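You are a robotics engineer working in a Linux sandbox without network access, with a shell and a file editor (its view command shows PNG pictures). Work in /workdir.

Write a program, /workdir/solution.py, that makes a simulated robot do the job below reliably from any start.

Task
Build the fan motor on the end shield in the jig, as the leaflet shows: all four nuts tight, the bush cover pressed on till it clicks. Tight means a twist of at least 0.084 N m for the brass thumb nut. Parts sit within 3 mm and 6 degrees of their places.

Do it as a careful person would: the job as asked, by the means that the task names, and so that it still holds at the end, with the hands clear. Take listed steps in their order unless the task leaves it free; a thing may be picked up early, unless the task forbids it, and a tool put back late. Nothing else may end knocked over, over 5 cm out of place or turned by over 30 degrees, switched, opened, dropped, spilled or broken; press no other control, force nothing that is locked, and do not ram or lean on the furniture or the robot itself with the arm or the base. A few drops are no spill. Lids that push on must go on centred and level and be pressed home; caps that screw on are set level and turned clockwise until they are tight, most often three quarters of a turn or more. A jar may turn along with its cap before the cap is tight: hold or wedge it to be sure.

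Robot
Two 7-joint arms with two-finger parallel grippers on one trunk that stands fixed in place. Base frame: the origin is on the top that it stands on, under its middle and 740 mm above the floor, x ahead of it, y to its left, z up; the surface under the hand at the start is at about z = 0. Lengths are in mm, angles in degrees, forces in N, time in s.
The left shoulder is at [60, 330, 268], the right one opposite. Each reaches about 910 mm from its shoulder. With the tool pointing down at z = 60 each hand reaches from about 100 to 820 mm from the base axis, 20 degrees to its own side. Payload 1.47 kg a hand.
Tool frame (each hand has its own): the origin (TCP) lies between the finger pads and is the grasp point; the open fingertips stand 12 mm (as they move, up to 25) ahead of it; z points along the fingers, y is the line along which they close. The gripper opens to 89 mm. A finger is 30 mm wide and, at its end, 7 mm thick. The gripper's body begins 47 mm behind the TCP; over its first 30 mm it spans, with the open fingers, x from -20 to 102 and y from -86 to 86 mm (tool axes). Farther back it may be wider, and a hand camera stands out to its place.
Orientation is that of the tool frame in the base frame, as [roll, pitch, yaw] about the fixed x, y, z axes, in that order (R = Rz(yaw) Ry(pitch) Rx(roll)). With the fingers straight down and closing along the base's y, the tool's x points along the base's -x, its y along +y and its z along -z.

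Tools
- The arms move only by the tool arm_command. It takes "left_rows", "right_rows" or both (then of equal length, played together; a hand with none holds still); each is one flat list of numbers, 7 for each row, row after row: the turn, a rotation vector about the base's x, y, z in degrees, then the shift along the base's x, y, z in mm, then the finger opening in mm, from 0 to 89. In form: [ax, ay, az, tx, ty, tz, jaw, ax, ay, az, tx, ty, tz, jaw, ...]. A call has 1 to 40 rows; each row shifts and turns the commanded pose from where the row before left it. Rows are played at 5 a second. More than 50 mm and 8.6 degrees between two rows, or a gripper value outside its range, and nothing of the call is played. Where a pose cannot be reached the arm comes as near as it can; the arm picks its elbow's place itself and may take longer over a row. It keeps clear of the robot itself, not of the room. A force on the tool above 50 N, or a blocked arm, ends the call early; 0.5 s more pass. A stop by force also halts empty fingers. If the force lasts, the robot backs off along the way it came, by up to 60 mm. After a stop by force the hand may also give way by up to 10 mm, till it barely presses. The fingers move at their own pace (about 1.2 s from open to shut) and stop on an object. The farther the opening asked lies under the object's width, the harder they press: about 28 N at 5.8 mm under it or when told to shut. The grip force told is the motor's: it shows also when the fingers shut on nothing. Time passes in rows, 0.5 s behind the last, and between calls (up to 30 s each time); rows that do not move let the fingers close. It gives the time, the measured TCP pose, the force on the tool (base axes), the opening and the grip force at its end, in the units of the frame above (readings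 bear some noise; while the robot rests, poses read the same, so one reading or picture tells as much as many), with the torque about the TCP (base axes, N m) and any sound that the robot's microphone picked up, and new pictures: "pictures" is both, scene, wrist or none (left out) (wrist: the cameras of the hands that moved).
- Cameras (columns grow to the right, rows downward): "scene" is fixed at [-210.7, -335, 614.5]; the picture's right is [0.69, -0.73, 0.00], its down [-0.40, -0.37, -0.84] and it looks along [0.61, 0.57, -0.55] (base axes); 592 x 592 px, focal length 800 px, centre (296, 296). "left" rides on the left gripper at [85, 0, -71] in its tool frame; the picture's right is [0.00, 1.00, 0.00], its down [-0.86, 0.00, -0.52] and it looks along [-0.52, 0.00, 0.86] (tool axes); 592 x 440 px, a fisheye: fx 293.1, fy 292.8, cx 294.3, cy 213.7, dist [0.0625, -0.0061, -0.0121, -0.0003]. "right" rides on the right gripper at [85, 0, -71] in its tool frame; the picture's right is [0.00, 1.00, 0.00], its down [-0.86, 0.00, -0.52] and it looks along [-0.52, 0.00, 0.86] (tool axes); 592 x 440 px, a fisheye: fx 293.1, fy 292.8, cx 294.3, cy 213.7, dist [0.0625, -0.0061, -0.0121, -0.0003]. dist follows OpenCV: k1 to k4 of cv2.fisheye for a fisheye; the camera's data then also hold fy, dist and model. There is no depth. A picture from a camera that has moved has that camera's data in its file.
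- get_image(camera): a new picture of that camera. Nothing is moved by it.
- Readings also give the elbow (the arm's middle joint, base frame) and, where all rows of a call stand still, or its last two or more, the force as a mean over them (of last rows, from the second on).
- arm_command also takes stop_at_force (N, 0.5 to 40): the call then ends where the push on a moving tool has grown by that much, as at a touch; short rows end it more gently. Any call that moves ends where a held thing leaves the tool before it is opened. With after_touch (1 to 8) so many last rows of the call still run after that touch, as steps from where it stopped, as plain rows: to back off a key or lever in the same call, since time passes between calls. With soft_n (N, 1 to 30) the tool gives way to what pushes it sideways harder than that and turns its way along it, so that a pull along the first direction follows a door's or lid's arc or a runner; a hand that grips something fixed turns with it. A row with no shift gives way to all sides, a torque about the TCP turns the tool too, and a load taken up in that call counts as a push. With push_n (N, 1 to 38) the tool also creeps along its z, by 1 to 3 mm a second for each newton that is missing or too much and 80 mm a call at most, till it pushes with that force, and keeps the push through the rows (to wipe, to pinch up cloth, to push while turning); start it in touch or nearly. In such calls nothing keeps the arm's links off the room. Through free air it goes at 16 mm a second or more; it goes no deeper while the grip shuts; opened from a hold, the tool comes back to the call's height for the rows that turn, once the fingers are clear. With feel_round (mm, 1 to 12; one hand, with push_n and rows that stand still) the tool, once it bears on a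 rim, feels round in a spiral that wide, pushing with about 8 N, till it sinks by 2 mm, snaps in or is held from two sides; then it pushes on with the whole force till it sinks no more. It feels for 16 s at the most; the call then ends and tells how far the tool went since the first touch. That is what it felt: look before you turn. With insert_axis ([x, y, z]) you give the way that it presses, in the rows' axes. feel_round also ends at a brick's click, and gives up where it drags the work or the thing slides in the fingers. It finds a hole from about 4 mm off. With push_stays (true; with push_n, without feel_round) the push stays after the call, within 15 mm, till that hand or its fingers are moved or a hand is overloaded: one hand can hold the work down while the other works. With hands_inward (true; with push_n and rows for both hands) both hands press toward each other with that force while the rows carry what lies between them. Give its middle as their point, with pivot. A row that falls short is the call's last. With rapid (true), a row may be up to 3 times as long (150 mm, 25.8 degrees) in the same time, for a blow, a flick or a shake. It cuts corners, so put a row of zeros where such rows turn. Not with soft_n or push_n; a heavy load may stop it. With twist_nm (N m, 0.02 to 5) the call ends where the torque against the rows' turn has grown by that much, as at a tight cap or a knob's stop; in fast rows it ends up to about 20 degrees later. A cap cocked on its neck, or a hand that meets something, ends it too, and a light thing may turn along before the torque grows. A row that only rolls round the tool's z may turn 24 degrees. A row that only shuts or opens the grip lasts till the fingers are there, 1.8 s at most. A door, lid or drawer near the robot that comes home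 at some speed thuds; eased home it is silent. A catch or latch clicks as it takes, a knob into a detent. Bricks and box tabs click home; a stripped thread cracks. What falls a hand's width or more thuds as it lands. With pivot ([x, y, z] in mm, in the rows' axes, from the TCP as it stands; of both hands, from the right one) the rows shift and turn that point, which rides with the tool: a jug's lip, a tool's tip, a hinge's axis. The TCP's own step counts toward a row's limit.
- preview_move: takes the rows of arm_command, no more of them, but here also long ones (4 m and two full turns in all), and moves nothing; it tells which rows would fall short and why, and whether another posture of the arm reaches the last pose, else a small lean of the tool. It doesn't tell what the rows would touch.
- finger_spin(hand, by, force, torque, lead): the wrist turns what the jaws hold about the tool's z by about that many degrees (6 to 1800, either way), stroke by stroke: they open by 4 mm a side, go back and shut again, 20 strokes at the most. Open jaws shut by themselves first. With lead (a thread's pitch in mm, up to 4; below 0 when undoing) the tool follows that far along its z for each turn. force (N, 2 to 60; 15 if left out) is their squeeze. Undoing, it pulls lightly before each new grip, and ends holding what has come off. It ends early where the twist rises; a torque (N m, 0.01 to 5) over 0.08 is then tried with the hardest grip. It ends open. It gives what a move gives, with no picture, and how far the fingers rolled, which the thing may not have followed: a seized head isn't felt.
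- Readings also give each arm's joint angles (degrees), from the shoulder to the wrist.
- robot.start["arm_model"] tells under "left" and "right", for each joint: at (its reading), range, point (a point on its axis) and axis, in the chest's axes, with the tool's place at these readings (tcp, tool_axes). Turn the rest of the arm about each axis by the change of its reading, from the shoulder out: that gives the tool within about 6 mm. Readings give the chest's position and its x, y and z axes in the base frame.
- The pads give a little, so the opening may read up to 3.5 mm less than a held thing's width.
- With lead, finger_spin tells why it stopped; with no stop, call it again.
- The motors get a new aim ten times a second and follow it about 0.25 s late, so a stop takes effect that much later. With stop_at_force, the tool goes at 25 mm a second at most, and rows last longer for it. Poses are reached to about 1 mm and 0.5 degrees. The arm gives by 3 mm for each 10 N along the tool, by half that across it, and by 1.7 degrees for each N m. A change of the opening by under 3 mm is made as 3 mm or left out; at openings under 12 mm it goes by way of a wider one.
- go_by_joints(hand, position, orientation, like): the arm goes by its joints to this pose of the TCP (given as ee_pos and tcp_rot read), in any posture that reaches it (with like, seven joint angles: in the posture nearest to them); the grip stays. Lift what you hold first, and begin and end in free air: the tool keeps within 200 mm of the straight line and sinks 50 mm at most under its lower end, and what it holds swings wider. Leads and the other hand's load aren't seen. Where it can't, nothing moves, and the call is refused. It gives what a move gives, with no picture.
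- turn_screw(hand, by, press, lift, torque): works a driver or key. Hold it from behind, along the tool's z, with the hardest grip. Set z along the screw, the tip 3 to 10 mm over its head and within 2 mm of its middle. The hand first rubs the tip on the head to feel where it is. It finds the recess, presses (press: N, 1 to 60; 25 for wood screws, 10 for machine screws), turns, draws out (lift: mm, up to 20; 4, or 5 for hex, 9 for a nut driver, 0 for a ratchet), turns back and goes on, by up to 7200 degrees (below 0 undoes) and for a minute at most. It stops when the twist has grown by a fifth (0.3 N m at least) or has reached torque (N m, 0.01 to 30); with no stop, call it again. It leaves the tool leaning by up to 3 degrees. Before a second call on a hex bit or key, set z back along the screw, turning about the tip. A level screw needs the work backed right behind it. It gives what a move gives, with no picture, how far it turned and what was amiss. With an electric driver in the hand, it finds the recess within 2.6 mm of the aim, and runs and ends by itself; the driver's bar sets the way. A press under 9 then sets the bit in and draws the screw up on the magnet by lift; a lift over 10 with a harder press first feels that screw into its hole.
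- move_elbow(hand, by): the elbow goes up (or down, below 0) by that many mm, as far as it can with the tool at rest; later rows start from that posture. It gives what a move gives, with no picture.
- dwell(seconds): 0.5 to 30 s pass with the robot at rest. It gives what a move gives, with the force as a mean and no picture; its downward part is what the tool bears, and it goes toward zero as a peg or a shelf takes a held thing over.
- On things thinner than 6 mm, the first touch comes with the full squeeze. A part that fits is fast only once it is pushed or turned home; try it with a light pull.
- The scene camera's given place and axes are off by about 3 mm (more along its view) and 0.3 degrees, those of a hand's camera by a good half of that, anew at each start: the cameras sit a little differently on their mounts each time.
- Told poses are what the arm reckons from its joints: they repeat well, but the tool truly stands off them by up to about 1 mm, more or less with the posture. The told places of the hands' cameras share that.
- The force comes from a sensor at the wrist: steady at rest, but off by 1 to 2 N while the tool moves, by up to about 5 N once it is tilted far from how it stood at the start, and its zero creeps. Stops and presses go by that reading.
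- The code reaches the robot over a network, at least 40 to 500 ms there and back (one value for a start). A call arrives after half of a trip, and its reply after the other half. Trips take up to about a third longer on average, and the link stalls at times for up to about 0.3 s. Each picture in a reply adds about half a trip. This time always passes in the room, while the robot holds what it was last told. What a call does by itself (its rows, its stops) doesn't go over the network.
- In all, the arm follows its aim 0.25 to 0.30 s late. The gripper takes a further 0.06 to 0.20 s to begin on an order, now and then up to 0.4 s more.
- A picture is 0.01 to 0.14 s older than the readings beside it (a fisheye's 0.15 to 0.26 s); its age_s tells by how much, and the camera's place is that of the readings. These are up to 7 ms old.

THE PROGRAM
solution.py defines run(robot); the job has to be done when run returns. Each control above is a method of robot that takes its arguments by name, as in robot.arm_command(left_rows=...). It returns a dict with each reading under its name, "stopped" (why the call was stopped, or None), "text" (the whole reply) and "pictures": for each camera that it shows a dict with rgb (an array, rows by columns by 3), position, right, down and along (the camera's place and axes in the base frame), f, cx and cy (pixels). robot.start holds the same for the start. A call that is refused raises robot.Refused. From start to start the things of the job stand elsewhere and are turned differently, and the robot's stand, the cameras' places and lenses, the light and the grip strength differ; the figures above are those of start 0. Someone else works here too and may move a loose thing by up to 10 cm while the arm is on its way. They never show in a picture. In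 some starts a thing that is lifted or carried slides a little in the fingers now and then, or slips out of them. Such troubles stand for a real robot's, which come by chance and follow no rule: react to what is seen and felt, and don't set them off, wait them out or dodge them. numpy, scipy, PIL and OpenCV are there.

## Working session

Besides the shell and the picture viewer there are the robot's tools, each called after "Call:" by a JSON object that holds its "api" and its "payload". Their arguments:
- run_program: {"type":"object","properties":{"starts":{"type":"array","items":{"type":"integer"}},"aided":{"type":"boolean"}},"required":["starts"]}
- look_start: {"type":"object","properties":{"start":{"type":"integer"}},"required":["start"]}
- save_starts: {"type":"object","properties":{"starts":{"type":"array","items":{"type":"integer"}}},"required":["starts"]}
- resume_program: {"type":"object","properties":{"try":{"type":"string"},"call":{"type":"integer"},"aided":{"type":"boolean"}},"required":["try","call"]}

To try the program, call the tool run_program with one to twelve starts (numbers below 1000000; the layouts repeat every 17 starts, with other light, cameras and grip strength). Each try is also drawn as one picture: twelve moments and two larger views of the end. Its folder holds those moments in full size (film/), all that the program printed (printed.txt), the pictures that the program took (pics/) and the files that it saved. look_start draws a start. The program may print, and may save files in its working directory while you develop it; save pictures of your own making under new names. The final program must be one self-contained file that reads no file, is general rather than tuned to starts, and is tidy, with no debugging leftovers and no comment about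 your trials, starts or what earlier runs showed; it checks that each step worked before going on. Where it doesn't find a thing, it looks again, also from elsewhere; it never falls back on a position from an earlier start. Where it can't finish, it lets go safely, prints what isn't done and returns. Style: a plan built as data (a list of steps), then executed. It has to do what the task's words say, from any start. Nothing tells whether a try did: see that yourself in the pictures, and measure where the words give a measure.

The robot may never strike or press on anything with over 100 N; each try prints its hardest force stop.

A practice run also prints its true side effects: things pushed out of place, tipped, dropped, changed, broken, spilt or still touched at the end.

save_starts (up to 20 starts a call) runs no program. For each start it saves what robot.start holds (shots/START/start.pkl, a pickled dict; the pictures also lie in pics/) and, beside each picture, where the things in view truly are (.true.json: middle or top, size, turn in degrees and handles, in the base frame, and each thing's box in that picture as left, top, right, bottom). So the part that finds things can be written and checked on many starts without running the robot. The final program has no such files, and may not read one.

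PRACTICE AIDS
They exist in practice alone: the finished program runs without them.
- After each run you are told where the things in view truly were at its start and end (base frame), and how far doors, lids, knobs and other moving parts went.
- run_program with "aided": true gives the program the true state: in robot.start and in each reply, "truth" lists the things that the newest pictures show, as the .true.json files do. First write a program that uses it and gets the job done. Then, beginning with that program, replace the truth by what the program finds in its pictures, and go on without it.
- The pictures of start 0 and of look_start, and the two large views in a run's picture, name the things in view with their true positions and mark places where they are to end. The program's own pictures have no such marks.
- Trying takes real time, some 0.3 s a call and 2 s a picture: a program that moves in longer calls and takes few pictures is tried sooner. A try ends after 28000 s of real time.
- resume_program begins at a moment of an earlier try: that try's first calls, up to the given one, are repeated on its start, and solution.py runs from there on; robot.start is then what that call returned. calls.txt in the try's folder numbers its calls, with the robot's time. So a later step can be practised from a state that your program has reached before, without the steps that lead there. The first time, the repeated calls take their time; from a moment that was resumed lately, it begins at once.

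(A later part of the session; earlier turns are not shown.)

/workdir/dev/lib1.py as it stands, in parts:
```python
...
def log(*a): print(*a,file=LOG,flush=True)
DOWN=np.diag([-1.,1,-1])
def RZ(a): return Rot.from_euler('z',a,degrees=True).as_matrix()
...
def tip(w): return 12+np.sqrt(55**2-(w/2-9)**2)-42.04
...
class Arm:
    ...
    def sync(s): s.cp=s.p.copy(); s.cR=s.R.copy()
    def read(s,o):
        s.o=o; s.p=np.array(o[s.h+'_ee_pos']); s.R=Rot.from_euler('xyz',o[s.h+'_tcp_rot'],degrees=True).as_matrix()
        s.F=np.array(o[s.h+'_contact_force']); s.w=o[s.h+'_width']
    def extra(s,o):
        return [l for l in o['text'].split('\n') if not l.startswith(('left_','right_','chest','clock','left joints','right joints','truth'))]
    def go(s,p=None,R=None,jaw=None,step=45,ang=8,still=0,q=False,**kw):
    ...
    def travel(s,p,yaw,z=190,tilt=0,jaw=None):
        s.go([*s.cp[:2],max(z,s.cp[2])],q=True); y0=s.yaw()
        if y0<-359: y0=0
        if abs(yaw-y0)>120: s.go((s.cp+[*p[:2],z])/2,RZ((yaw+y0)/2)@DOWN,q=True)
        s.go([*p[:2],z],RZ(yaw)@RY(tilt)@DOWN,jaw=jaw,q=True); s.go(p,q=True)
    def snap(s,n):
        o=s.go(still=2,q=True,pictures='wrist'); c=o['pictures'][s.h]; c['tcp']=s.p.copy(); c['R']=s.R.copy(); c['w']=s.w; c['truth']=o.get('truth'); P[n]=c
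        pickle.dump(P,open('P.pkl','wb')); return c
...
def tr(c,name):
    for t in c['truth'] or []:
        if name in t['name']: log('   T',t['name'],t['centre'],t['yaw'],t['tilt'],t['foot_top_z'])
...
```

```bash
cd /workdir; cat dev/vis0.py; cat dev/viz.py; cat dev/m1.py
```

```text
import numpy as np, cv2, pickle
from scipy.spatial.transform import Rotation
def unit(v):
    v=np.asarray(v,float); return v/np.linalg.norm(v,axis=-1,keepdims=True)
def frame(shift=(0,0,0),turn=(0,0,0)):
    T=np.eye(4); T[:3,:3]=Rotation.from_rotvec(turn,degrees=True).as_matrix(); T[:3,3]=shift; return T
def apply(T,P): return np.asarray(P,float)@T[:3,:3].T+T[:3,3]
inv=np.linalg.inv
class View:
    def __init__(s,pic):
        s.rgb=pic['rgb']; s.f=np.array([pic['f'],pic.get('fy',pic['f'])]); s.c=np.array([pic['cx'],pic['cy']]); s.k=pic.get('dist')
        s.told=np.eye(4); s.told[:3,:3]=Rotation.from_matrix(np.array([pic['right'],pic['down'],pic['along']]).T).as_matrix(); s.told[:3,3]=pic['position']
        s.pose=s.told
        im=cv2.GaussianBlur(s.rgb.astype(np.float32),(0,0),0.7)
        s.gx=cv2.Sobel(im,-1,1,0,scale=1/8); s.gy=cv2.Sobel(im,-1,0,1,scale=1/8)
    def pix(s,q):
        r=np.hypot(q[...,0],q[...,1]); th=np.arctan2(r,q[...,2]); k=s.k; t2=th*th
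        g=th*(1+t2*(k[0]+t2*(k[1]+t2*(k[2]+t2*k[3]))))/np.maximum(r,1e-9)
        return s.c+s.f*q[...,:2]*g[...,None]
    def project(s,P): return s.pix(apply(inv(s.pose),P))
def sample(im,uv):
    uv=uv.astype(np.float32); return cv2.remap(im,uv[...,0],uv[...,1],cv2.INTER_CUBIC)
def circle(x,y,r,z,n):
    a=(np.arange(n)+.5)*2*np.pi/n; c,s=np.cos(a),np.sin(a)
    return np.c_[x+r*c,y+r*s,np.full(n,z)],np.c_[-s,c,0*a]
def line(a,b,n):
    a=np.array(a,float);b=np.array(b,float); t=(np.arange(n)+1)[:,None]/(n+1)
    return a+t*(b-a),np.tile(unit(b-a),(n,1))
def rect(x0,x1,y0,y1,z,n):
    c=[(x0,y0,z),(x1,y0,z),(x1,y1,z),(x0,y1,z)]
    return [line(c[i],c[(i+1)%4],n) for i in range(4)]
def outline(shape,eye):
    out=[]
    for kind,n,*d in shape:
        if kind=='cyl':
            x,y,r,z0,z1=d; out+=[circle(x,y,r,z0,n),circle(x,y,r,z1,n)]
            e=eye[:2]-[x,y]; a=np.arctan2(e[1],e[0]); h=np.arccos(min(1,r/np.hypot(*e)))
            for b in (a+h,a-h):
                p=(x+r*np.cos(b),y+r*np.sin(b)); out.append(line((*p,z0),(*p,z1),n//3 if r>3 else n*2))
        elif kind=='box':
            x0,x1,y0,y1,z0,z1=d; out+=rect(x0,x1,y0,y1,z0,n)+rect(x0,x1,y0,y1,z1,n)
            out+=[line((x,y,z0),(x,y,z1),n//3) for x in (x0,x1) for y in (y0,y1)]
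        elif kind=='ring': out.append(circle(*d,n))
        elif kind=='rect': out+=rect(*d,n)
        elif kind=='line': out.append(line(d[:3],d[3:],n))
    return np.vstack([o[0] for o in out]),np.vstack([o[1] for o in out])
def hidden(shape,P,eye,grow=-0.15):
    D=eye-P; D=np.where(abs(D)<1e-6,1e-6,D); hit=np.zeros(len(P),bool)
    for kind,n,*d in shape:
        if kind in('box','sbox'):
            lo=(np.array(d[0::2])-grow-P)/D; hi=(np.array(d[1::2])+grow-P)/D
            t0=np.minimum(lo,hi).max(1); t1=np.maximum(lo,hi).min(1)
        elif kind in('cyl','scyl'):
            x,y,r,z0,z1=d; q=P[:,:2]-[x,y]; a=(D[:,:2]**2).sum(1); b=(q*D[:,:2]).sum(1)/a
            s=b*b-((q*q).sum(1)-(r+grow)**2)/a; root=np.sqrt(np.maximum(s,0))
            lo=(z0-grow-P[:,2])/D[:,2]; hi=(z1+grow-P[:,2])/D[:,2]
            t0=np.maximum(-b-root,np.minimum(lo,hi)); t1=np.minimum(-b+root,np.maximum(lo,hi))
        else: continue
        hit|=(t1>t0)&(t1>0)&(t0<1)
    return hit
def find_edges(v,uv,nrm,reach):
    s=np.arange(-reach,reach+.01,.5); G=uv[:,None]+s[None,:,None]*nrm[:,None]
    gx,gy=sample(v.gx,G),sample(v.gy,G); nx,ny=nrm[:,0,None,None],nrm[:,1,None,None]
    g=np.linalg.norm(gx*nx+gy*ny,axis=-1); t=np.linalg.norm(gy*nx-gx*ny,axis=-1)
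    peak=(g[:,1:-1]>=g[:,:-2])&(g[:,1:-1]>=g[:,2:])&(g[:,1:-1]>1.5*t[:,1:-1])
    sc=peak*g[:,1:-1]*np.exp(-.5*(s[1:-1]/(reach*.6))**2); k=sc.argmax(1)+1; i=np.arange(len(k))
    a,b,c=g[i,k-1],g[i,k],g[i,k+1]; off=s[k]+.25*(a-c)/np.minimum(a-2*b+c,-1e-6)
    return off,np.where(sc.max(1)>0,b,0)
def fingers(w):
    tip=12+np.sqrt(55**2-(w/2-9)**2)-42.04
    return [('sbox',0,-16.5,16.5,w/2-1,w/2+15,tip-70,tip+1.5),('sbox',0,-16.5,16.5,-w/2-15,-w/2+1,tip-70,tip+1.5),('sbox',0,-25,25,-90,90,-150,-25)]
def fit(views,build,x0,sig,reaches=(6,4,3,2,2),dbg=None):
    """build(x,i)-> shape, part pose, camera pose"""
    x=np.array(x0,float); sig=np.array(sig,float)
    for reach in reaches:
        data=[]
        for i,v in enumerate(views):
            sh,T,C=build(x,i); M=inv(C)@T; eye=inv(M)[:3,3]; P,Tg=outline(sh,eye)
            ok=~hidden(sh,P,eye)
            if hasattr(v,'tool') and not getattr(v,'nofing',0):
                K=inv(v.tool)@T; ok&=~hidden(fingers(v.w),apply(K,P),apply(K,eye))
            uv=v.pix(apply(M,P)); t=unit(v.pix(apply(M,P+.1*Tg))-uv); n=np.c_[-t[:,1],t[:,0]]
            ok&=(uv>6).all(1)&(uv<[586,434]).all(1)
            off,g=find_edges(v,uv[ok],n[ok],reach)
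            data.append((ok,uv[ok]+off[:,None]*n[ok],n[ok],g**2/(g**2+36)))
        def res(x):
            r=[]
            for i,v in enumerate(views):
                sh,T,C=build(x,i); M=inv(C)@T; P,_=outline(sh,inv(M)[:3,3]); ok,e,n,w=data[i]
                r.append(((v.pix(apply(M,P[ok]))-e)*n).sum(1))
            return np.concatenate(r)
        w0=np.concatenate([d[3] for d in data]); r0=res(x)
        J=np.array([(res(x+.01*e)-r0)/.01 for e in np.eye(len(x))]).T; dx=np.zeros(len(x))
        for _ in range(8):
            r=r0+J@dx; w=w0/(1+(r/(reach*.2))**2)**2/.3**2
            H=J.T@(w[:,None]*J)+np.diag(sig**-2.); dx-=np.linalg.solve(H,J.T@(w*r)+(x+dx-x0)/sig**2)
        x=x+dx
    r=r0+J@dx
    if dbg is not None:
        for i,v in enumerate(views):
            sh,T,C=build(x,i); M=inv(C)@T; P,_=outline(sh,inv(M)[:3,3]); ok,e,n,w=data[i]
            dbg.append((v,v.pix(apply(M,P[ok])),e,w))
    return x,np.sqrt(np.diag(inv(H))),np.sum(w0*(abs(r)<.7))/len(r),np.median(abs(r[w0>.5]))
def load(fn):
    P=pickle.load(open(fn,'rb')); V={}
    for n,c in P.items():
        v=View(c); v.w=c['w']; v.tool=np.eye(4); v.tool[:3,:3]=c['R']; v.tool[:3,3]=c['tcp']; V[n]=v
    return V
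def draw(dbg,z=4,size=None):
    ims=[]
    for v,uv,e,w in dbg:
        lo=np.floor(uv.min(0)-8).astype(int); hi=np.ceil(uv.max(0)+8).astype(int); c=(lo+hi)/2; h=max(hi-lo)/2; k=size/(2*h)
        A=np.array([[k,0,-k*(c[0]-h)],[0,k,-k*(c[1]-h)]]); im=cv2.warpAffine(v.rgb,A,(size,size),flags=cv2.INTER_CUBIC)
        im=(255*(im/255.)**.7).astype(np.uint8)
        for p,q,ww in zip(uv,e,w):
            good=ww>.3 and np.linalg.norm(p-q)<.7
            cv2.circle(im,tuple(np.round((A@[*p,1])*16).astype(int)),16,(0,255,255) if good else (255,0,255),-1,cv2.LINE_AA,4)
        ims.append(('',im))
    return ims
import numpy as np, cv2
def sheet(items,fn,cols=3,crop=None,z=1):
    ims=[]
    for n,im in items:
        im=im[...,::-1]
        if crop: im=im[crop[1]:crop[3],crop[0]:crop[2]]
        im=cv2.resize(im,None,fx=z,fy=z,interpolation=cv2.INTER_CUBIC).copy()
        cv2.putText(im,str(n),(5,18),0,.6,(0,255,255),2); ims.append(im)
    while len(ims)%cols: ims.append(np.zeros_like(ims[0]))
    cv2.imwrite(fn,np.vstack([np.hstack(ims[i:i+cols]) for i in range(0,len(ims),cols)]))
import sys; sys.path.insert(0,'dev')
from vis0 import *
from viz import sheet
np.set_printoptions(precision=2,suppress=True,linewidth=200)
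V=load('runs/005_start0/P.pkl')
names=[n for n in V if n[0]=='j' or n in('ta','tb','tc','td')]
views=[V[n] for n in names]
for v in views[:3]: print((inv(v.tool)@v.told).round(4)[:3].tolist())
D=dict(wx0=-55,wx1=75,wy=70,wz=18,red=42,rz=26,ri=30,st=23,pr=5,pz=39,sr=2,so=11.5,si=8.7,sz=26,px0=35.5,px1=57,py=21.3,pkz=33,ix0=38,ix1=54.5,iy=19,scr=3.5,sx0=-46,sx1=66,sy=61,hole=5,plz=21,ox=0,oy=0,oa=0)
K=list(D)
def shape(d):
    s=[('box',40,d['wx0'],d['wx1'],-d['wy'],d['wy'],0,d['wz']),('rect',30,-d['red'],d['red'],-d['red'],d['red'],d['rz']),('sbox',0,-d['red'],d['red'],-d['red'],d['red'],0,21)]
    s+=[('ring',12,x,y,d['scr'],d['wz']+.5) for x in (d['sx0'],d['sx1']) for y in (-d['sy'],d['sy'])]
    ox,oy=d['ox'],d['oy']
    for a in(-1,1):
        for b in (-1,1):
            s+=[('scyl',12,ox+a*d['st'],oy+b*d['st'],d['pr'],21,d['pz']),('ring',16,ox+a*d['st'],oy+b*d['st'],d['pr'],d['pz']),('cyl',6,ox+a*d['st'],oy+b*d['st'],d['sr'],d['pz'],92)]
    s+=[('ring',30,ox,oy,d['so'],d['sz']),('ring',30,ox,oy,d['si'],d['sz']),('sbox',0,d['px0'],d['px1'],-d['py'],d['py'],18,d['pkz']),('rect',14,ox+d['px0'],ox+d['px1'],oy-d['py'],oy+d['py'],d['pkz']),('rect',14,ox+d['ix0'],ox+d['ix1'],oy-d['iy'],oy+d['iy'],d['pkz'])]
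    return s
n=len(views)
def build(x,i):
    d=dict(zip(K,x[10:10+len(K)]))
    return shape(d),frame(x[:3],(0,0,x[3])),views[i].told@frame(x[4:7],x[7:10])@frame(x[-6*n:][6*i:6*i+3],x[-6*n:][6*i+3:6*i+6])
x0=[300,264.3,0,0]+[0]*6+list(D.values())+[0]*6*n
sig=[5,5,.3,3]+[3]*3+[.4]*3+[1]*len(K)+[.15,.15,.15,.03,.03,.03]*n
dbg=[]
x,sd,q,med=fit(views,build,x0,sig,(5,3,2,2,1.5),dbg)
print(x[:10],sd[:10],q,med); print({k:round(float(v),2) for k,v in zip(K,x[10:])}); print(x[-6*n:].reshape(n,6))
sheet(draw(dbg,size=800)[:2],'dev/a.png',2)
pickle.dump(x[4:10],open('dev/calL0.pkl','wb'))
```

View /workdir/start0/pics/000_scene.png

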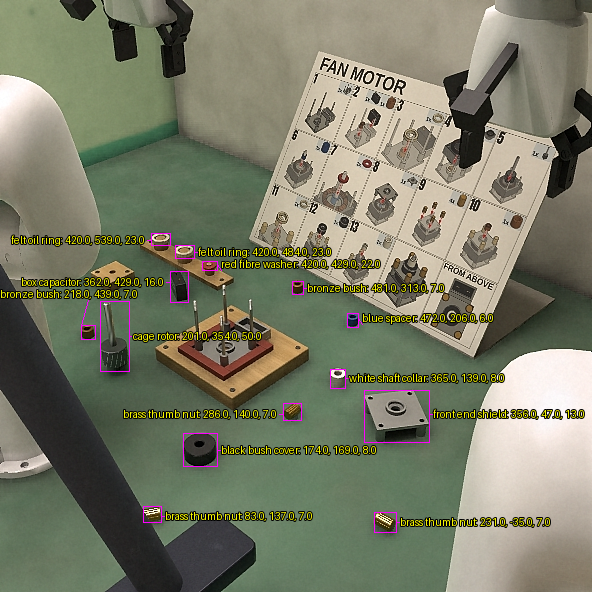

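View /workdir/dev/leaf0.png

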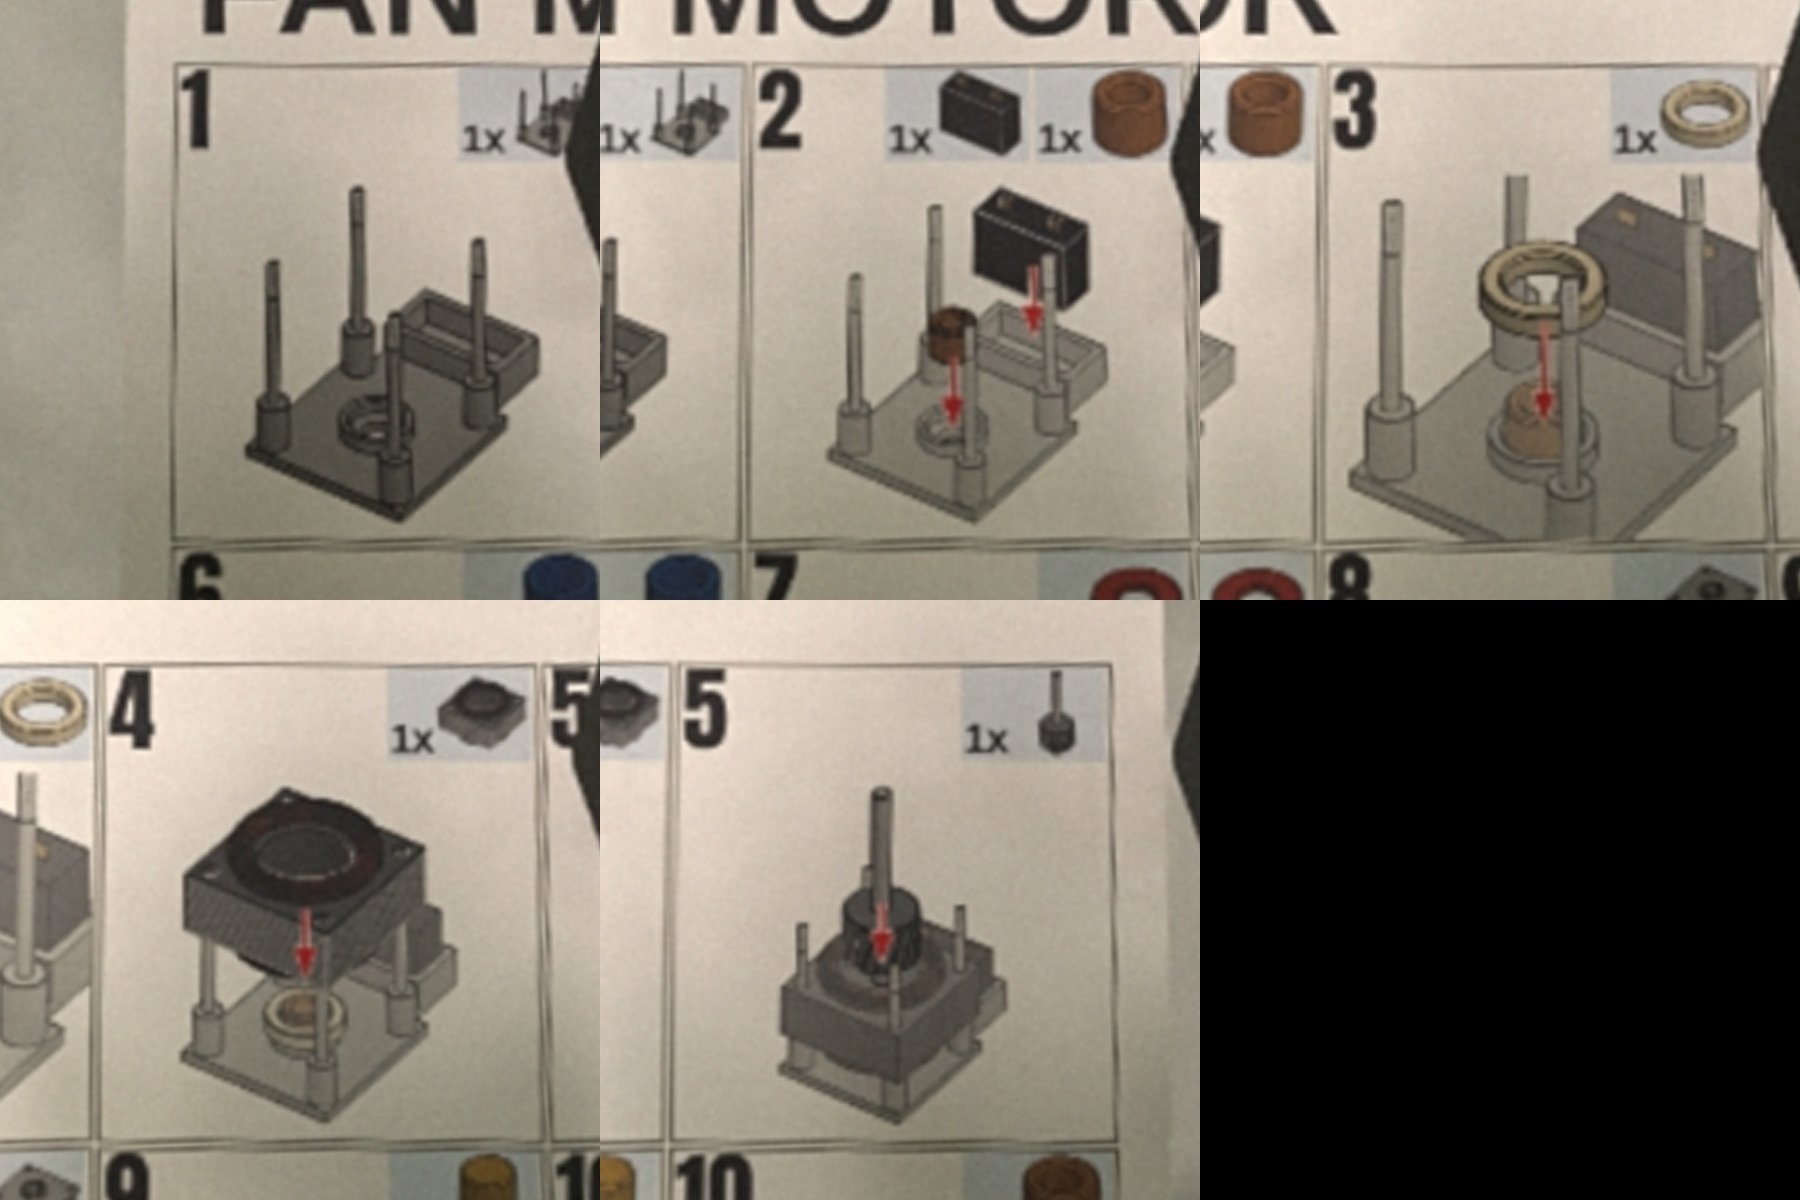

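View /workdir/dev/leaf2.png

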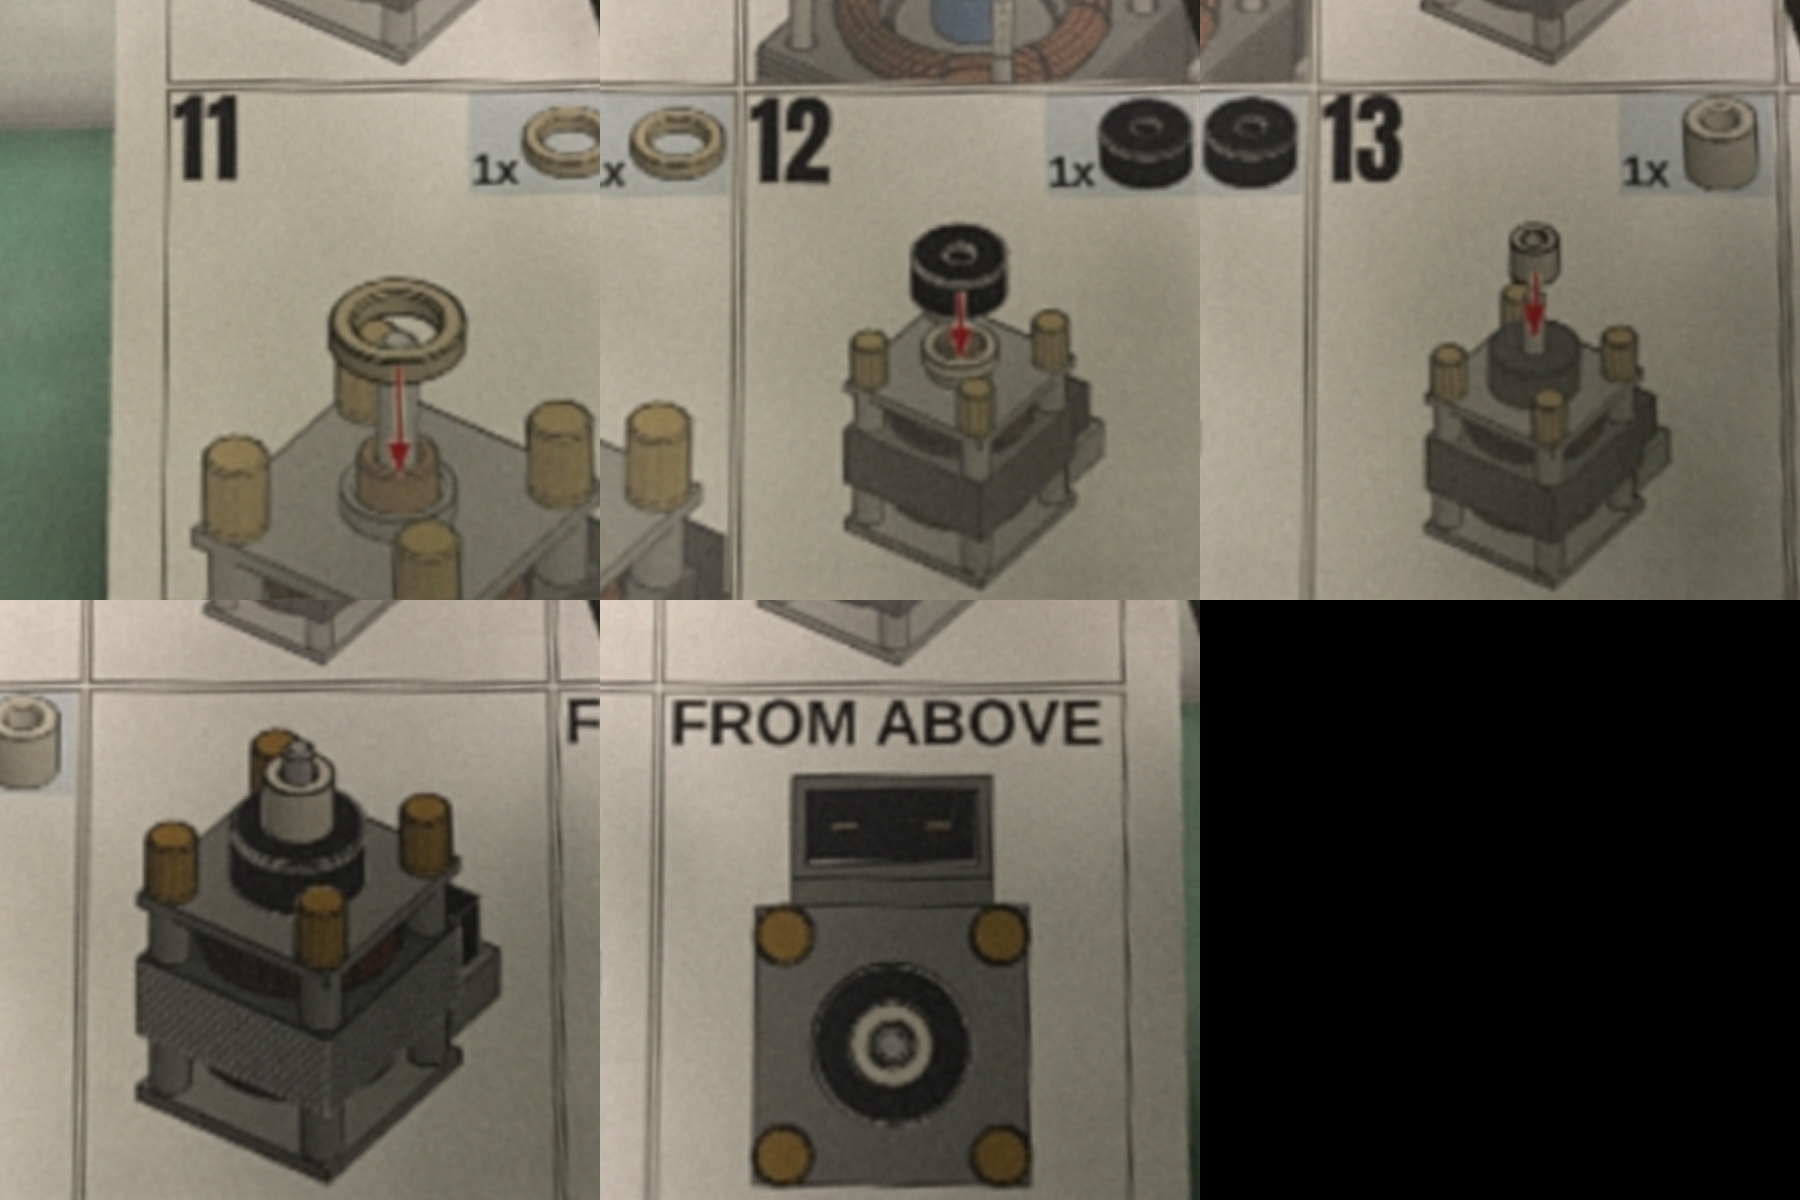

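```bash
cd /workdir; ls shots/0 shots/0/pics runs/006_start0; cat shots/0/pics/000_scene.true.json | head -60; cat runs/006_start0/log.txt | cut -c1-260 | head -70
```

```text
runs/006_start0:
P.pkl
calls.txt
film
film.png
log.txt
pics
printed.txt
solution.py

shots/0:
pics
start.pkl

shots/0/pics:
000_left.json
000_left.png
000_left.true.json
000_right.json
000_right.png
000_right.true.json
000_scene.json
000_scene.png
000_scene.true.json
{"time_s": 0.0, "things": [{"name": "bronze bush", "centre": [481.0, 313.0, 7.0], "size": [16.0, 16.0, 13.0], "yaw": 42.0, "tilt": 0, "foot_top_z": [0.0, 13.0], "box": [292, 281, 303, 294]}, {"name": "felt oil ring", "centre": [420.0, 539.0, 23.0], "size": [27.0, 27.0, 6.0], "yaw": -90.0, "tilt": 0, "foot_top_z": [20.0, 26.0], "box": [151, 233, 170, 245]}, {"name": "bronze bush", "centre": [218.0, 439.0, 7.0], "size": [16.0, 16.0, 13.0], "yaw": -13.0, "tilt": 0, "foot_top_z": [0.0, 13.0], "box": [81, 325, 95, 339]}, {"name": "felt oil ring", "centre": [420.0, 484.0, 23.0], "size": [27.0, 27.0, 6.0], "yaw": -90.0, "tilt": 0, "foot_top_z": [20.0, 26.0], "box": [175, 245, 194, 258]}, {"name": "wound stator", "centre": [295.0, 611.0, 21.0], "size": [58.0, 58.0, 41.0], "yaw": -144.0, "tilt": 0, "foot_top_z": [0.0, 41.0]}, {"name": "cage rotor", "centre": [201.0, 354.0, 50.0], "size": [31.0, 31.0, 99.0], "yaw": -20.0, "tilt": 0, "foot_top_z": [0.0, 99.0], "box": [100, 301, 129, 371]}, {"name": "blue spacer", "centre": [472.0, 206.0, 6.0], "size": [15.0, 15.0, 12.0], "yaw": 69.0, "tilt": 0, "foot_top_z": [0.0, 12.0], "box": [347, 313, 358, 327]}, {"name": "red fibre washer", "centre": [420.0, 429.0, 22.0], "size": [21.0, 21.0, 3.0], "yaw": -90.0, "tilt": 0, "foot_top_z": [20.0, 23.0], "box": [202, 261, 217, 270]}, {"name": "front end shield",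 "centre": [356.0, 47.0, 13.0], "size": [58.0, 58.0, 25.0], "yaw": 53.0, "tilt": 0, "foot_top_z": [0.0, 25.0], "box": [364, 390, 429, 442]}, {"name": "white shaft collar", "centre": [365.0, 139.0, 8.0], "size": [18.0, 18.0, 16.0], "yaw": 116.0, "tilt": 0, "foot_top_z": [0.0, 16.0], "box": [330, 369, 345, 388]}, {"name": "box capacitor", "centre": [362.0, 429.0, 16.0], "size": [36.0, 15.0, 31.0], "yaw": -116.0, "tilt": 0, "foot_top_z": [0.0, 31.0], "box": [170, 271, 188, 302]}, {"name": "brass thumb nut", "centre": [435.0, -57.0, 7.0], "size": [13.0, 13.0, 17.0], "yaw": 103.0, "tilt": 90, "foot_top_z": [0.0, 13.0]}, {"name": "brass thumb nut", "centre": [231.0, -35.0, 7.0], "size": [13.0, 13.0, 17.0], "yaw": 96.0, "tilt": 90, "foot_top_z": [0.0, 13.0], "box": [374, 512, 396, 532]}, {"name": "brass thumb nut", "centre": [286.0, 140.0, 7.0], "size": [13.0, 13.0, 17.0], "yaw": 2.0, "tilt": 90, "foot_top_z": [0.0, 13.0], "box": [283, 403, 301, 420]}, {"name": "brass thumb nut", "centre": [83.0, 137.0, 7.0], "size": [13.0, 13.0, 17.0], "yaw": -33.0, "tilt": 90, "foot_top_z": [0.0, 13.0], "box": [143, 506, 161, 522]}, {"name": "black bush cover", "centre": [174.0, 169.0, 8.0], "size": [34.0, 34.0, 16.0], "yaw": -139.0, "tilt": 0, "foot_top_z": [0.0, 17.0], "box": [183, 433, 217, 466]}]}r 3.3 [ 300. -300.  300.] err [-0.5 -0.3 -0.7] 0.3 F [ 0.1 -0.1  0. ] w 88.8 0.0 []
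l 5.2 [380. 350. 250.] err [-0.4 -0.5 -0.6] 0.2 F [-0.1  0.2  0.3] w 88.8 0.2 []
l 14.0 [480. 390.  20.] err [ 0.3 -0.1  5.3] 0.4 F [-0.3  0.1  0.3] w 18.5 0.9 ["stopped in row 10 (left hand): the force on the tool changed by as much as was asked; the commanded pose now lies on the row's line, as far along as the tool got"]
table 0.33999999999999986
l 24.4 [280. 480.  20.] err [-0.4 -0.1  5.4] 0.4 F [0.1 0.1 0.6] w 18.5 0.0 ["stopped in row 12 (left hand): the force on the tool changed by as much as was asked; the commanded pose now lies on the row's line, as far along as the tool got"]
table 0.4399999999999977
l 34.4 [262. 264.  40.] err [ 0.3 -0.3 12.4] 0.2 F [-0.4  0.1  0.5] w 0.0 19.6 ["stopped in row 17 (left hand): the force on the tool changed by as much as was asked; the commanded pose now lies on the row's line, as far along as the tool got"]
red 28.181360134997846
l 45.2 [361.7 428.9  39.9] err [-0.2 -0.3 -0.4] 0.4 F [ 0.   0.1 -0.1] w 26.8 0.0 []
l 48.7 [361.7 428.9  39.9] err [-0.1 -0.3 -0.2] 0.3 F [ 0.   0.2 -0.1] w 15.2 28.0 []
l 49.9 [361.7 428.9  74.9] err [-0.4 -0.5  0.4] 0.3 F [0.3 0.3 0.2] w 15.2 27.6 []
l 60.7 [346.  264.1  75.9] err [-0.5 -0.1  0.4] 0.1 F [ 0.2  0.4 -0.2] w 14.8 28.0 []
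l 65.7 [346.  264.1  58.9] err [ 0.  -0.6  5. ] 0.1 F [0.2 0.3 0.5] w 14.8 28.2 ["stopped in row 11 (left hand): the force on the tool changed by as much as was asked; the commanded pose now lies on the row's line, as far along as the tool got"]
   tip z 38.96045835040093 wanted 34
   T box capacitor [346.0, 264.0, 40.0] -90.0 0 [24.0, 55.0]
l 69.5 [346.  263.5  63.9] err [-0.5  0.6 -0.1] 0.0 F [0.3 0.2 0.1] w 22.8 0.1 []
l 72.1 [346.  263.5 175. ] err [-0.5  0.3 -0.2] 0.1 F [ 0.   0.1 -0.3] w 22.8 0.1 []
   T box capacitor [346.0, 264.0, 40.0] -90.0 0 [24.0, 55.0]
l 83.3 [480.7 313.1  31.5] err [-0.5  0.3 -0.2] 0.1 F [ 0.   0.1 -0.2] w 27.9 0.0 []
l 87.0 [480.7 313.1  31.5] err [-0.5  0.3  0. ] 0.1 F [ 0.   0.1 -0.2] w 15.6 27.6 []
l 88.1 [480.7 313.1  66.5] err [-0.6  0.3 -0.2] 0.0 F [ 0.   0.2 -0.5] w 15.6 27.7 []
l 100.7 [300.  264.1  60.5] err [-1.  -0.1 -0.4] 0.3 F [ 0.2  0.1 -0.3] w 15.6 27.8 []
l 104.3 [300.  264.1  50.5] err [-0.3 -0.4  8.8] 0.3 F [0.4 0.1 0.4] w 15.6 28.1 ["stopped in row 4 (left hand): the force on the tool changed by as much as was asked; the commanded pose now lies on the row's line, as far along as the tool got"]
   tip z 34.349091660529915 wanted 25.5
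   T bronze bush [299.0, 264.0, 34.0] -47.0 0 [27.0, 41.0]
   T bronze bush [218.0, 439.0, 7.0] -13.0 0 [0.0, 13.0]
   T black bush cover [174.0, 169.0, 8.0] -139.0 0 [0.0, 17.0]
l 107.5 [299.7 263.7  59.3] err [-0.1  0.   0. ] 0.0 F [0.3 0.1 0. ] w 23.7 0.0 []
l 110.1 [299.7 263.7 175. ] err [-0.6  0.1  0.4] 0.1 F [ 0.   0.1 -0.4] w 23.7 0.2 []
   T bronze bush [299.0, 264.0, 34.0] -47.0 0 [27.0, 41.0]
   T bronze bush [218.0, 439.0, 7.0] -13.0 0 [0.0, 13.0]
   T black bush cover [174.0, 169.0, 8.0] -139.0 0 [0.0, 17.0]
l 122.8 [419.7 484.   44.3] err [-0.3  0.7 -0.1] 0.5 F [0.2 0.2 0. ] w 38.7 0.0 []
l 126.3 [419.7 484.   44.3] err [0.2 0.6 0.3] 0.2 F [ 2.1 -0.2  0.8] w 24.1 28.0 []
l 127.6 [419.7 484.   79.3] err [-0.5  0.8  0.3] 0.3 F [-0.1  0.3 -0.2] w 20.0 27.7 []
l 140.3 [300.  264.1  62.8] err [-0.4  0.9  4.1] 0.3 F [ 0.1  0.3 -0.1] w 20.0 27.8 ["stopped in row 4 (left hand): the force on the tool changed by as much as was asked; the commanded pose now lies on the row's line, as far along as the tool got"]
l 143.7 [300.  264.1  48.8] err [ 0.   0.8 17.6] 0.1 F [ 0.2  0.1 -0.3] w 20.0 28.0 ["stopped in row 3 (left hand): the force on the tool changed by as much as was asked; the commanded pose now lies on the row's line, as far along as the tool got"]
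   tip z 41.624400030648225 wanted 24
   T felt oil ring [420.0, 539.0, 23.0] -90.0 0 [20.0, 26.0]
   T felt oil ring [300.0, 265.0, 42.0] 179.0 2 [39.0, 46.0]
l 147.2 [300.  264.9  66.4] err [-0.8  0.8  0.3] 0.1 F [ 0.   0.1 -0.4] w 32.0 0.1 []
l 149.9 [300.  264.9 175. ] err [-0.7  0.3  1. ] 0.0 F [ 0.3  0.1 -0.4] w 32.0 0.0 []
   T felt oil ring [420.0, 539.0, 23.0] -90.0 0 [20.0, 26.0]
   T felt oil ring [300.0, 265.0, 38.0] -178.0 29 [29.0, 47.0]
l 162.5 [294.6 611.1  35.2] err [-1.  -0.4  0.6] 0.4 F [0.2 0.  0.4] w 72.0 0.2 []
l 167.5 [294.6 611.1  35.2] err [-0.6 -0.3  0.8] 0.4 F [-0.7 -0.8 -0.2] w 58.0 28.1 []
l 168.8 [294.6 611.1  70.2] err [-0.9  0.3  0.6] 0.4 F [ 0.3  0.1 -4.8] w 58.0 27.7 []
l 180.1 [300.  264.1 126.2] err [-0.6  0.5  0.2] 0.5 F [ 0.   0.1 -4.2] w 58.0 27.1 []
l 190.9 [300.  264.1  65.2] err [-0.4  0.3  2.6] 0.5 F [-0.8  0.5  0. ] w 58.0 27.3 []
   tip z 46.605246170202 wanted 44
   T wound stator [301.0, 264.0, 52.0] 180.0 0 [32.0, 73.0]
l 194.8 [299.6 264.4  67.8] err [0.  0.  0.2] 0.1 F [ 0.2  0.2 -0.3] w 65.7 0.0 []
l 197.5 [299.6 264.4 175. ] err [-0.3  0.3 -1.7] 0.1 F [ 0.2  0.2 -0.3] w 65.7 0.1 []
   T wound stator [300.0, 265.0, 52.0] 180.0 0 [32.0, 73.0]
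```

```bash
cd /workdir; cat > dev/lib2.py <<'EOF'
def settle(A,p,n=4,tol=.25):
    p=np.array(p,float); es=[]
    for i in range(n):
        e=p-A.p; es.append(np.round(e,1).tolist())
        if np.linalg.norm(e[:2])<tol: break
        A.go(A.cp+[e[0],e[1],0],q=True)
    log('   settle',es,np.round(p-A.p,1))
def feel(A,r=3,push=8,rows=3):
    o=A.r.arm_command(**{A.h+'_rows':[0,0,0,0,0,0,float(A.jaw)]*rows},push_n=push,feel_round=r); A.read(o); A.sync()
    log('   feel',o['clock'],A.p,o[A.h+'_tcp_rot'],'F',A.F,A.extra(o)); return o
def grab(A,n,p,w,ztip,yaw,open_=None,squeeze=0,hover=45):
    o=open_ or w+12
    A.travel([*p,ztip+tip(w)+hover],yaw,jaw=o); A.snap(n+'_a'); A.go([*p,ztip+tip(w)],step=10,stop_at_force=6); settle(A,[*p,0],2); A.snap(n+'_b')
    A.go(jaw=squeeze); A.go(A.cp+[0,0,40]); A.snap(n+'_c')
def insert(A,n,name,p,w,z0,z1,yaw,off=(0,0),force=5,open_=None,r=3,zt=190):
    p=np.array(p[:2])+off
    A.travel([*p,z0+tip(w)+25],yaw,z=zt); A.snap(n+'_d'); A.go([*p,z0+tip(w)+3],step=10,stop_at_force=4); settle(A,[*p,0]); A.snap(n+'_e')
    A.go([*A.cp[:2],z1+tip(w)-3],step=2,stop_at_force=force); log('   tip z',round(A.p[2]-tip(w),1),'touch',z0,'wanted',z1)
    if A.p[2]-tip(w)>z1+2.5:
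        feel(A,r); log('   tip z',round(A.p[2]-tip(w),1))
    if A.p[2]-tip(w)>z1+2.5:
        A.go([*A.cp[:2],z1+tip(w)-3],step=2,stop_at_force=force); log('   tip z',round(A.p[2]-tip(w),1))
    tr(A.snap(n+'_f'),name)
    A.go(jaw=open_ or w+8); A.go([*A.cp[:2],zt],step=15); tr(A.snap(n+'_g'),name)
EOF
cat > dev/e6.py <<'EOF'
def run(robot):
    L=Arm(robot,'left'); R=Arm(robot,'right')
    R.go([300,-300,300],RZ(-90)@DOWN)
    L.go([380,350,250],RZ(-20)@DOWN)
    grab(L,'cap',(361.7,428.9),15,15,-116.4)
    insert(L,'cap','capac',(346,264.1),15,35+15,24+15,-90,off=(1.2,1))
    grab(L,'bush',(480.7,313.1),16,6.5,-90)
    insert(L,'bush','bronze',J,16,28+6.5,24+6.5,-180,off=(1,1))
    grab(L,'felt',(420,484),27,20.5,-90,squeeze=25.5)
    insert(L,'felt','felt',J,27,37.5,28.5,-180,open_=32)
    grab(L,'stator',(294.6,611.1),58,14,-144.1,open_=72)
    insert(L,'stator','stator',J,58,96+14-8,32+14,-180,off=(1,0),force=8,zt=200)
    grab(L,'rotor',(201,354),8,80,-180,open_=24,hover=35)
    insert(L,'rotor','rotor',J,8,73+80-14,24+80,-180,off=(1,0),zt=250)
    grab(L,'spacer',(472,206),15,6,-90)
    insert(L,'spacer','spacer',J,15,123+6,76,-180,off=(1,0),zt=210)
    grab(L,'washer',(420,429),21,20.6,-90)
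    insert(L,'washer','washer',J,21,123+.6,76,-180,off=(1,0),zt=210)
    grab(L,'front',(356,47),58,14,-127,open_=72)
    insert(L,'front','front',J,58,123+14-17,63.5+14,-180,off=(1,0),zt=210)
EOF
cat dev/base.py dev/lib1.py dev/lib2.py dev/e6.py > solution.py
```

```text
(no output)
```

Call:
{"api": "run_program", "payload": {"starts": [0], "aided": true}}

```text
start 0: the program ran to its end; ended at 436 s after 203 calls; force stops 0; side effects: none; picture: runs/007_start0/film.png
truly, at the start (base frame, mm): bronze bush middle [481.0, 313.0, 7.0], turned 42.0 degrees; felt oil ring middle [420.0, 539.0, 23.0], turned -90.0 degrees; bronze bush middle [218.0, 439.0, 7.0], turned -13.0 degrees; felt oil ring middle [420.0, 484.0, 23.0], turned -90.0 degrees; wound stator middle [295.0, 611.0, 21.0], turned -144.0 degrees; cage rotor middle [201.0, 354.0, 50.0], turned -20.0 degrees; blue spacer middle [472.0, 206.0, 6.0], turned 69.0 degrees; red fibre washer middle [420.0, 429.0, 22.0], turned -90.0 degrees; front end shield middle [356.0, 47.0, 13.0], turned 53.0 degrees; white shaft collar middle [365.0, 139.0, 8.0], turned 116.0 degrees; box capacitor middle [362.0, 429.0, 16.0], turned -116.0 degrees; brass thumb nut middle [435.0, -57.0, 7.0], turned 103.0 degrees; brass thumb nut middle [231.0, -35.0, 7.0], turned 96.0 degrees; brass thumb nut middle [286.0, 140.0, 7.0], turned 2.0 degrees; brass thumb nut middle [83.0, 137.0, 7.0], turned -33.0 degrees; black bush cover middle [174.0, 169.0, 8.0], turned -139.0 degrees
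truly, at the end (base frame, mm): felt oil ring middle [420.0, 539.0, 23.0], turned -90.0 degrees; bronze bush middle [218.0, 439.0, 7.0], turned -13.0 degrees; wound stator middle [301.0, 263.0, 52.0], turned 180.0 degrees; cage rotor middle [302.0, 264.0, 77.0], turned -10.0 degrees; front end shield middle [301.0, 264.0, 77.0], turned 0.0 degrees; white shaft collar middle [365.0, 139.0, 8.0], turned 116.0 degrees; box capacitor middle [347.0, 264.0, 40.0], turned -90.0 degrees; brass thumb nut middle [435.0, -57.0, 7.0], turned 103.0 degrees; brass thumb nut middle [231.0, -35.0, 7.0], turned 96.0 degrees; brass thumb nut middle [286.0, 140.0, 7.0], turned 2.0 degrees; brass thumb nut middle [83.0, 137.0, 7.0], turned -33.0 degrees; black bush cover middle [174.0, 169.0, 8.0], turned -139.0 degrees; rear end shield middle [314.0, 264.0, 58.0], turned -90.0 degrees; fan motor leaflet middle [619.0, 250.0, 133.0], turned -93.0 degrees; parts bin middle [580.0, -480.0, 63.0], turned -88.0 degrees
```

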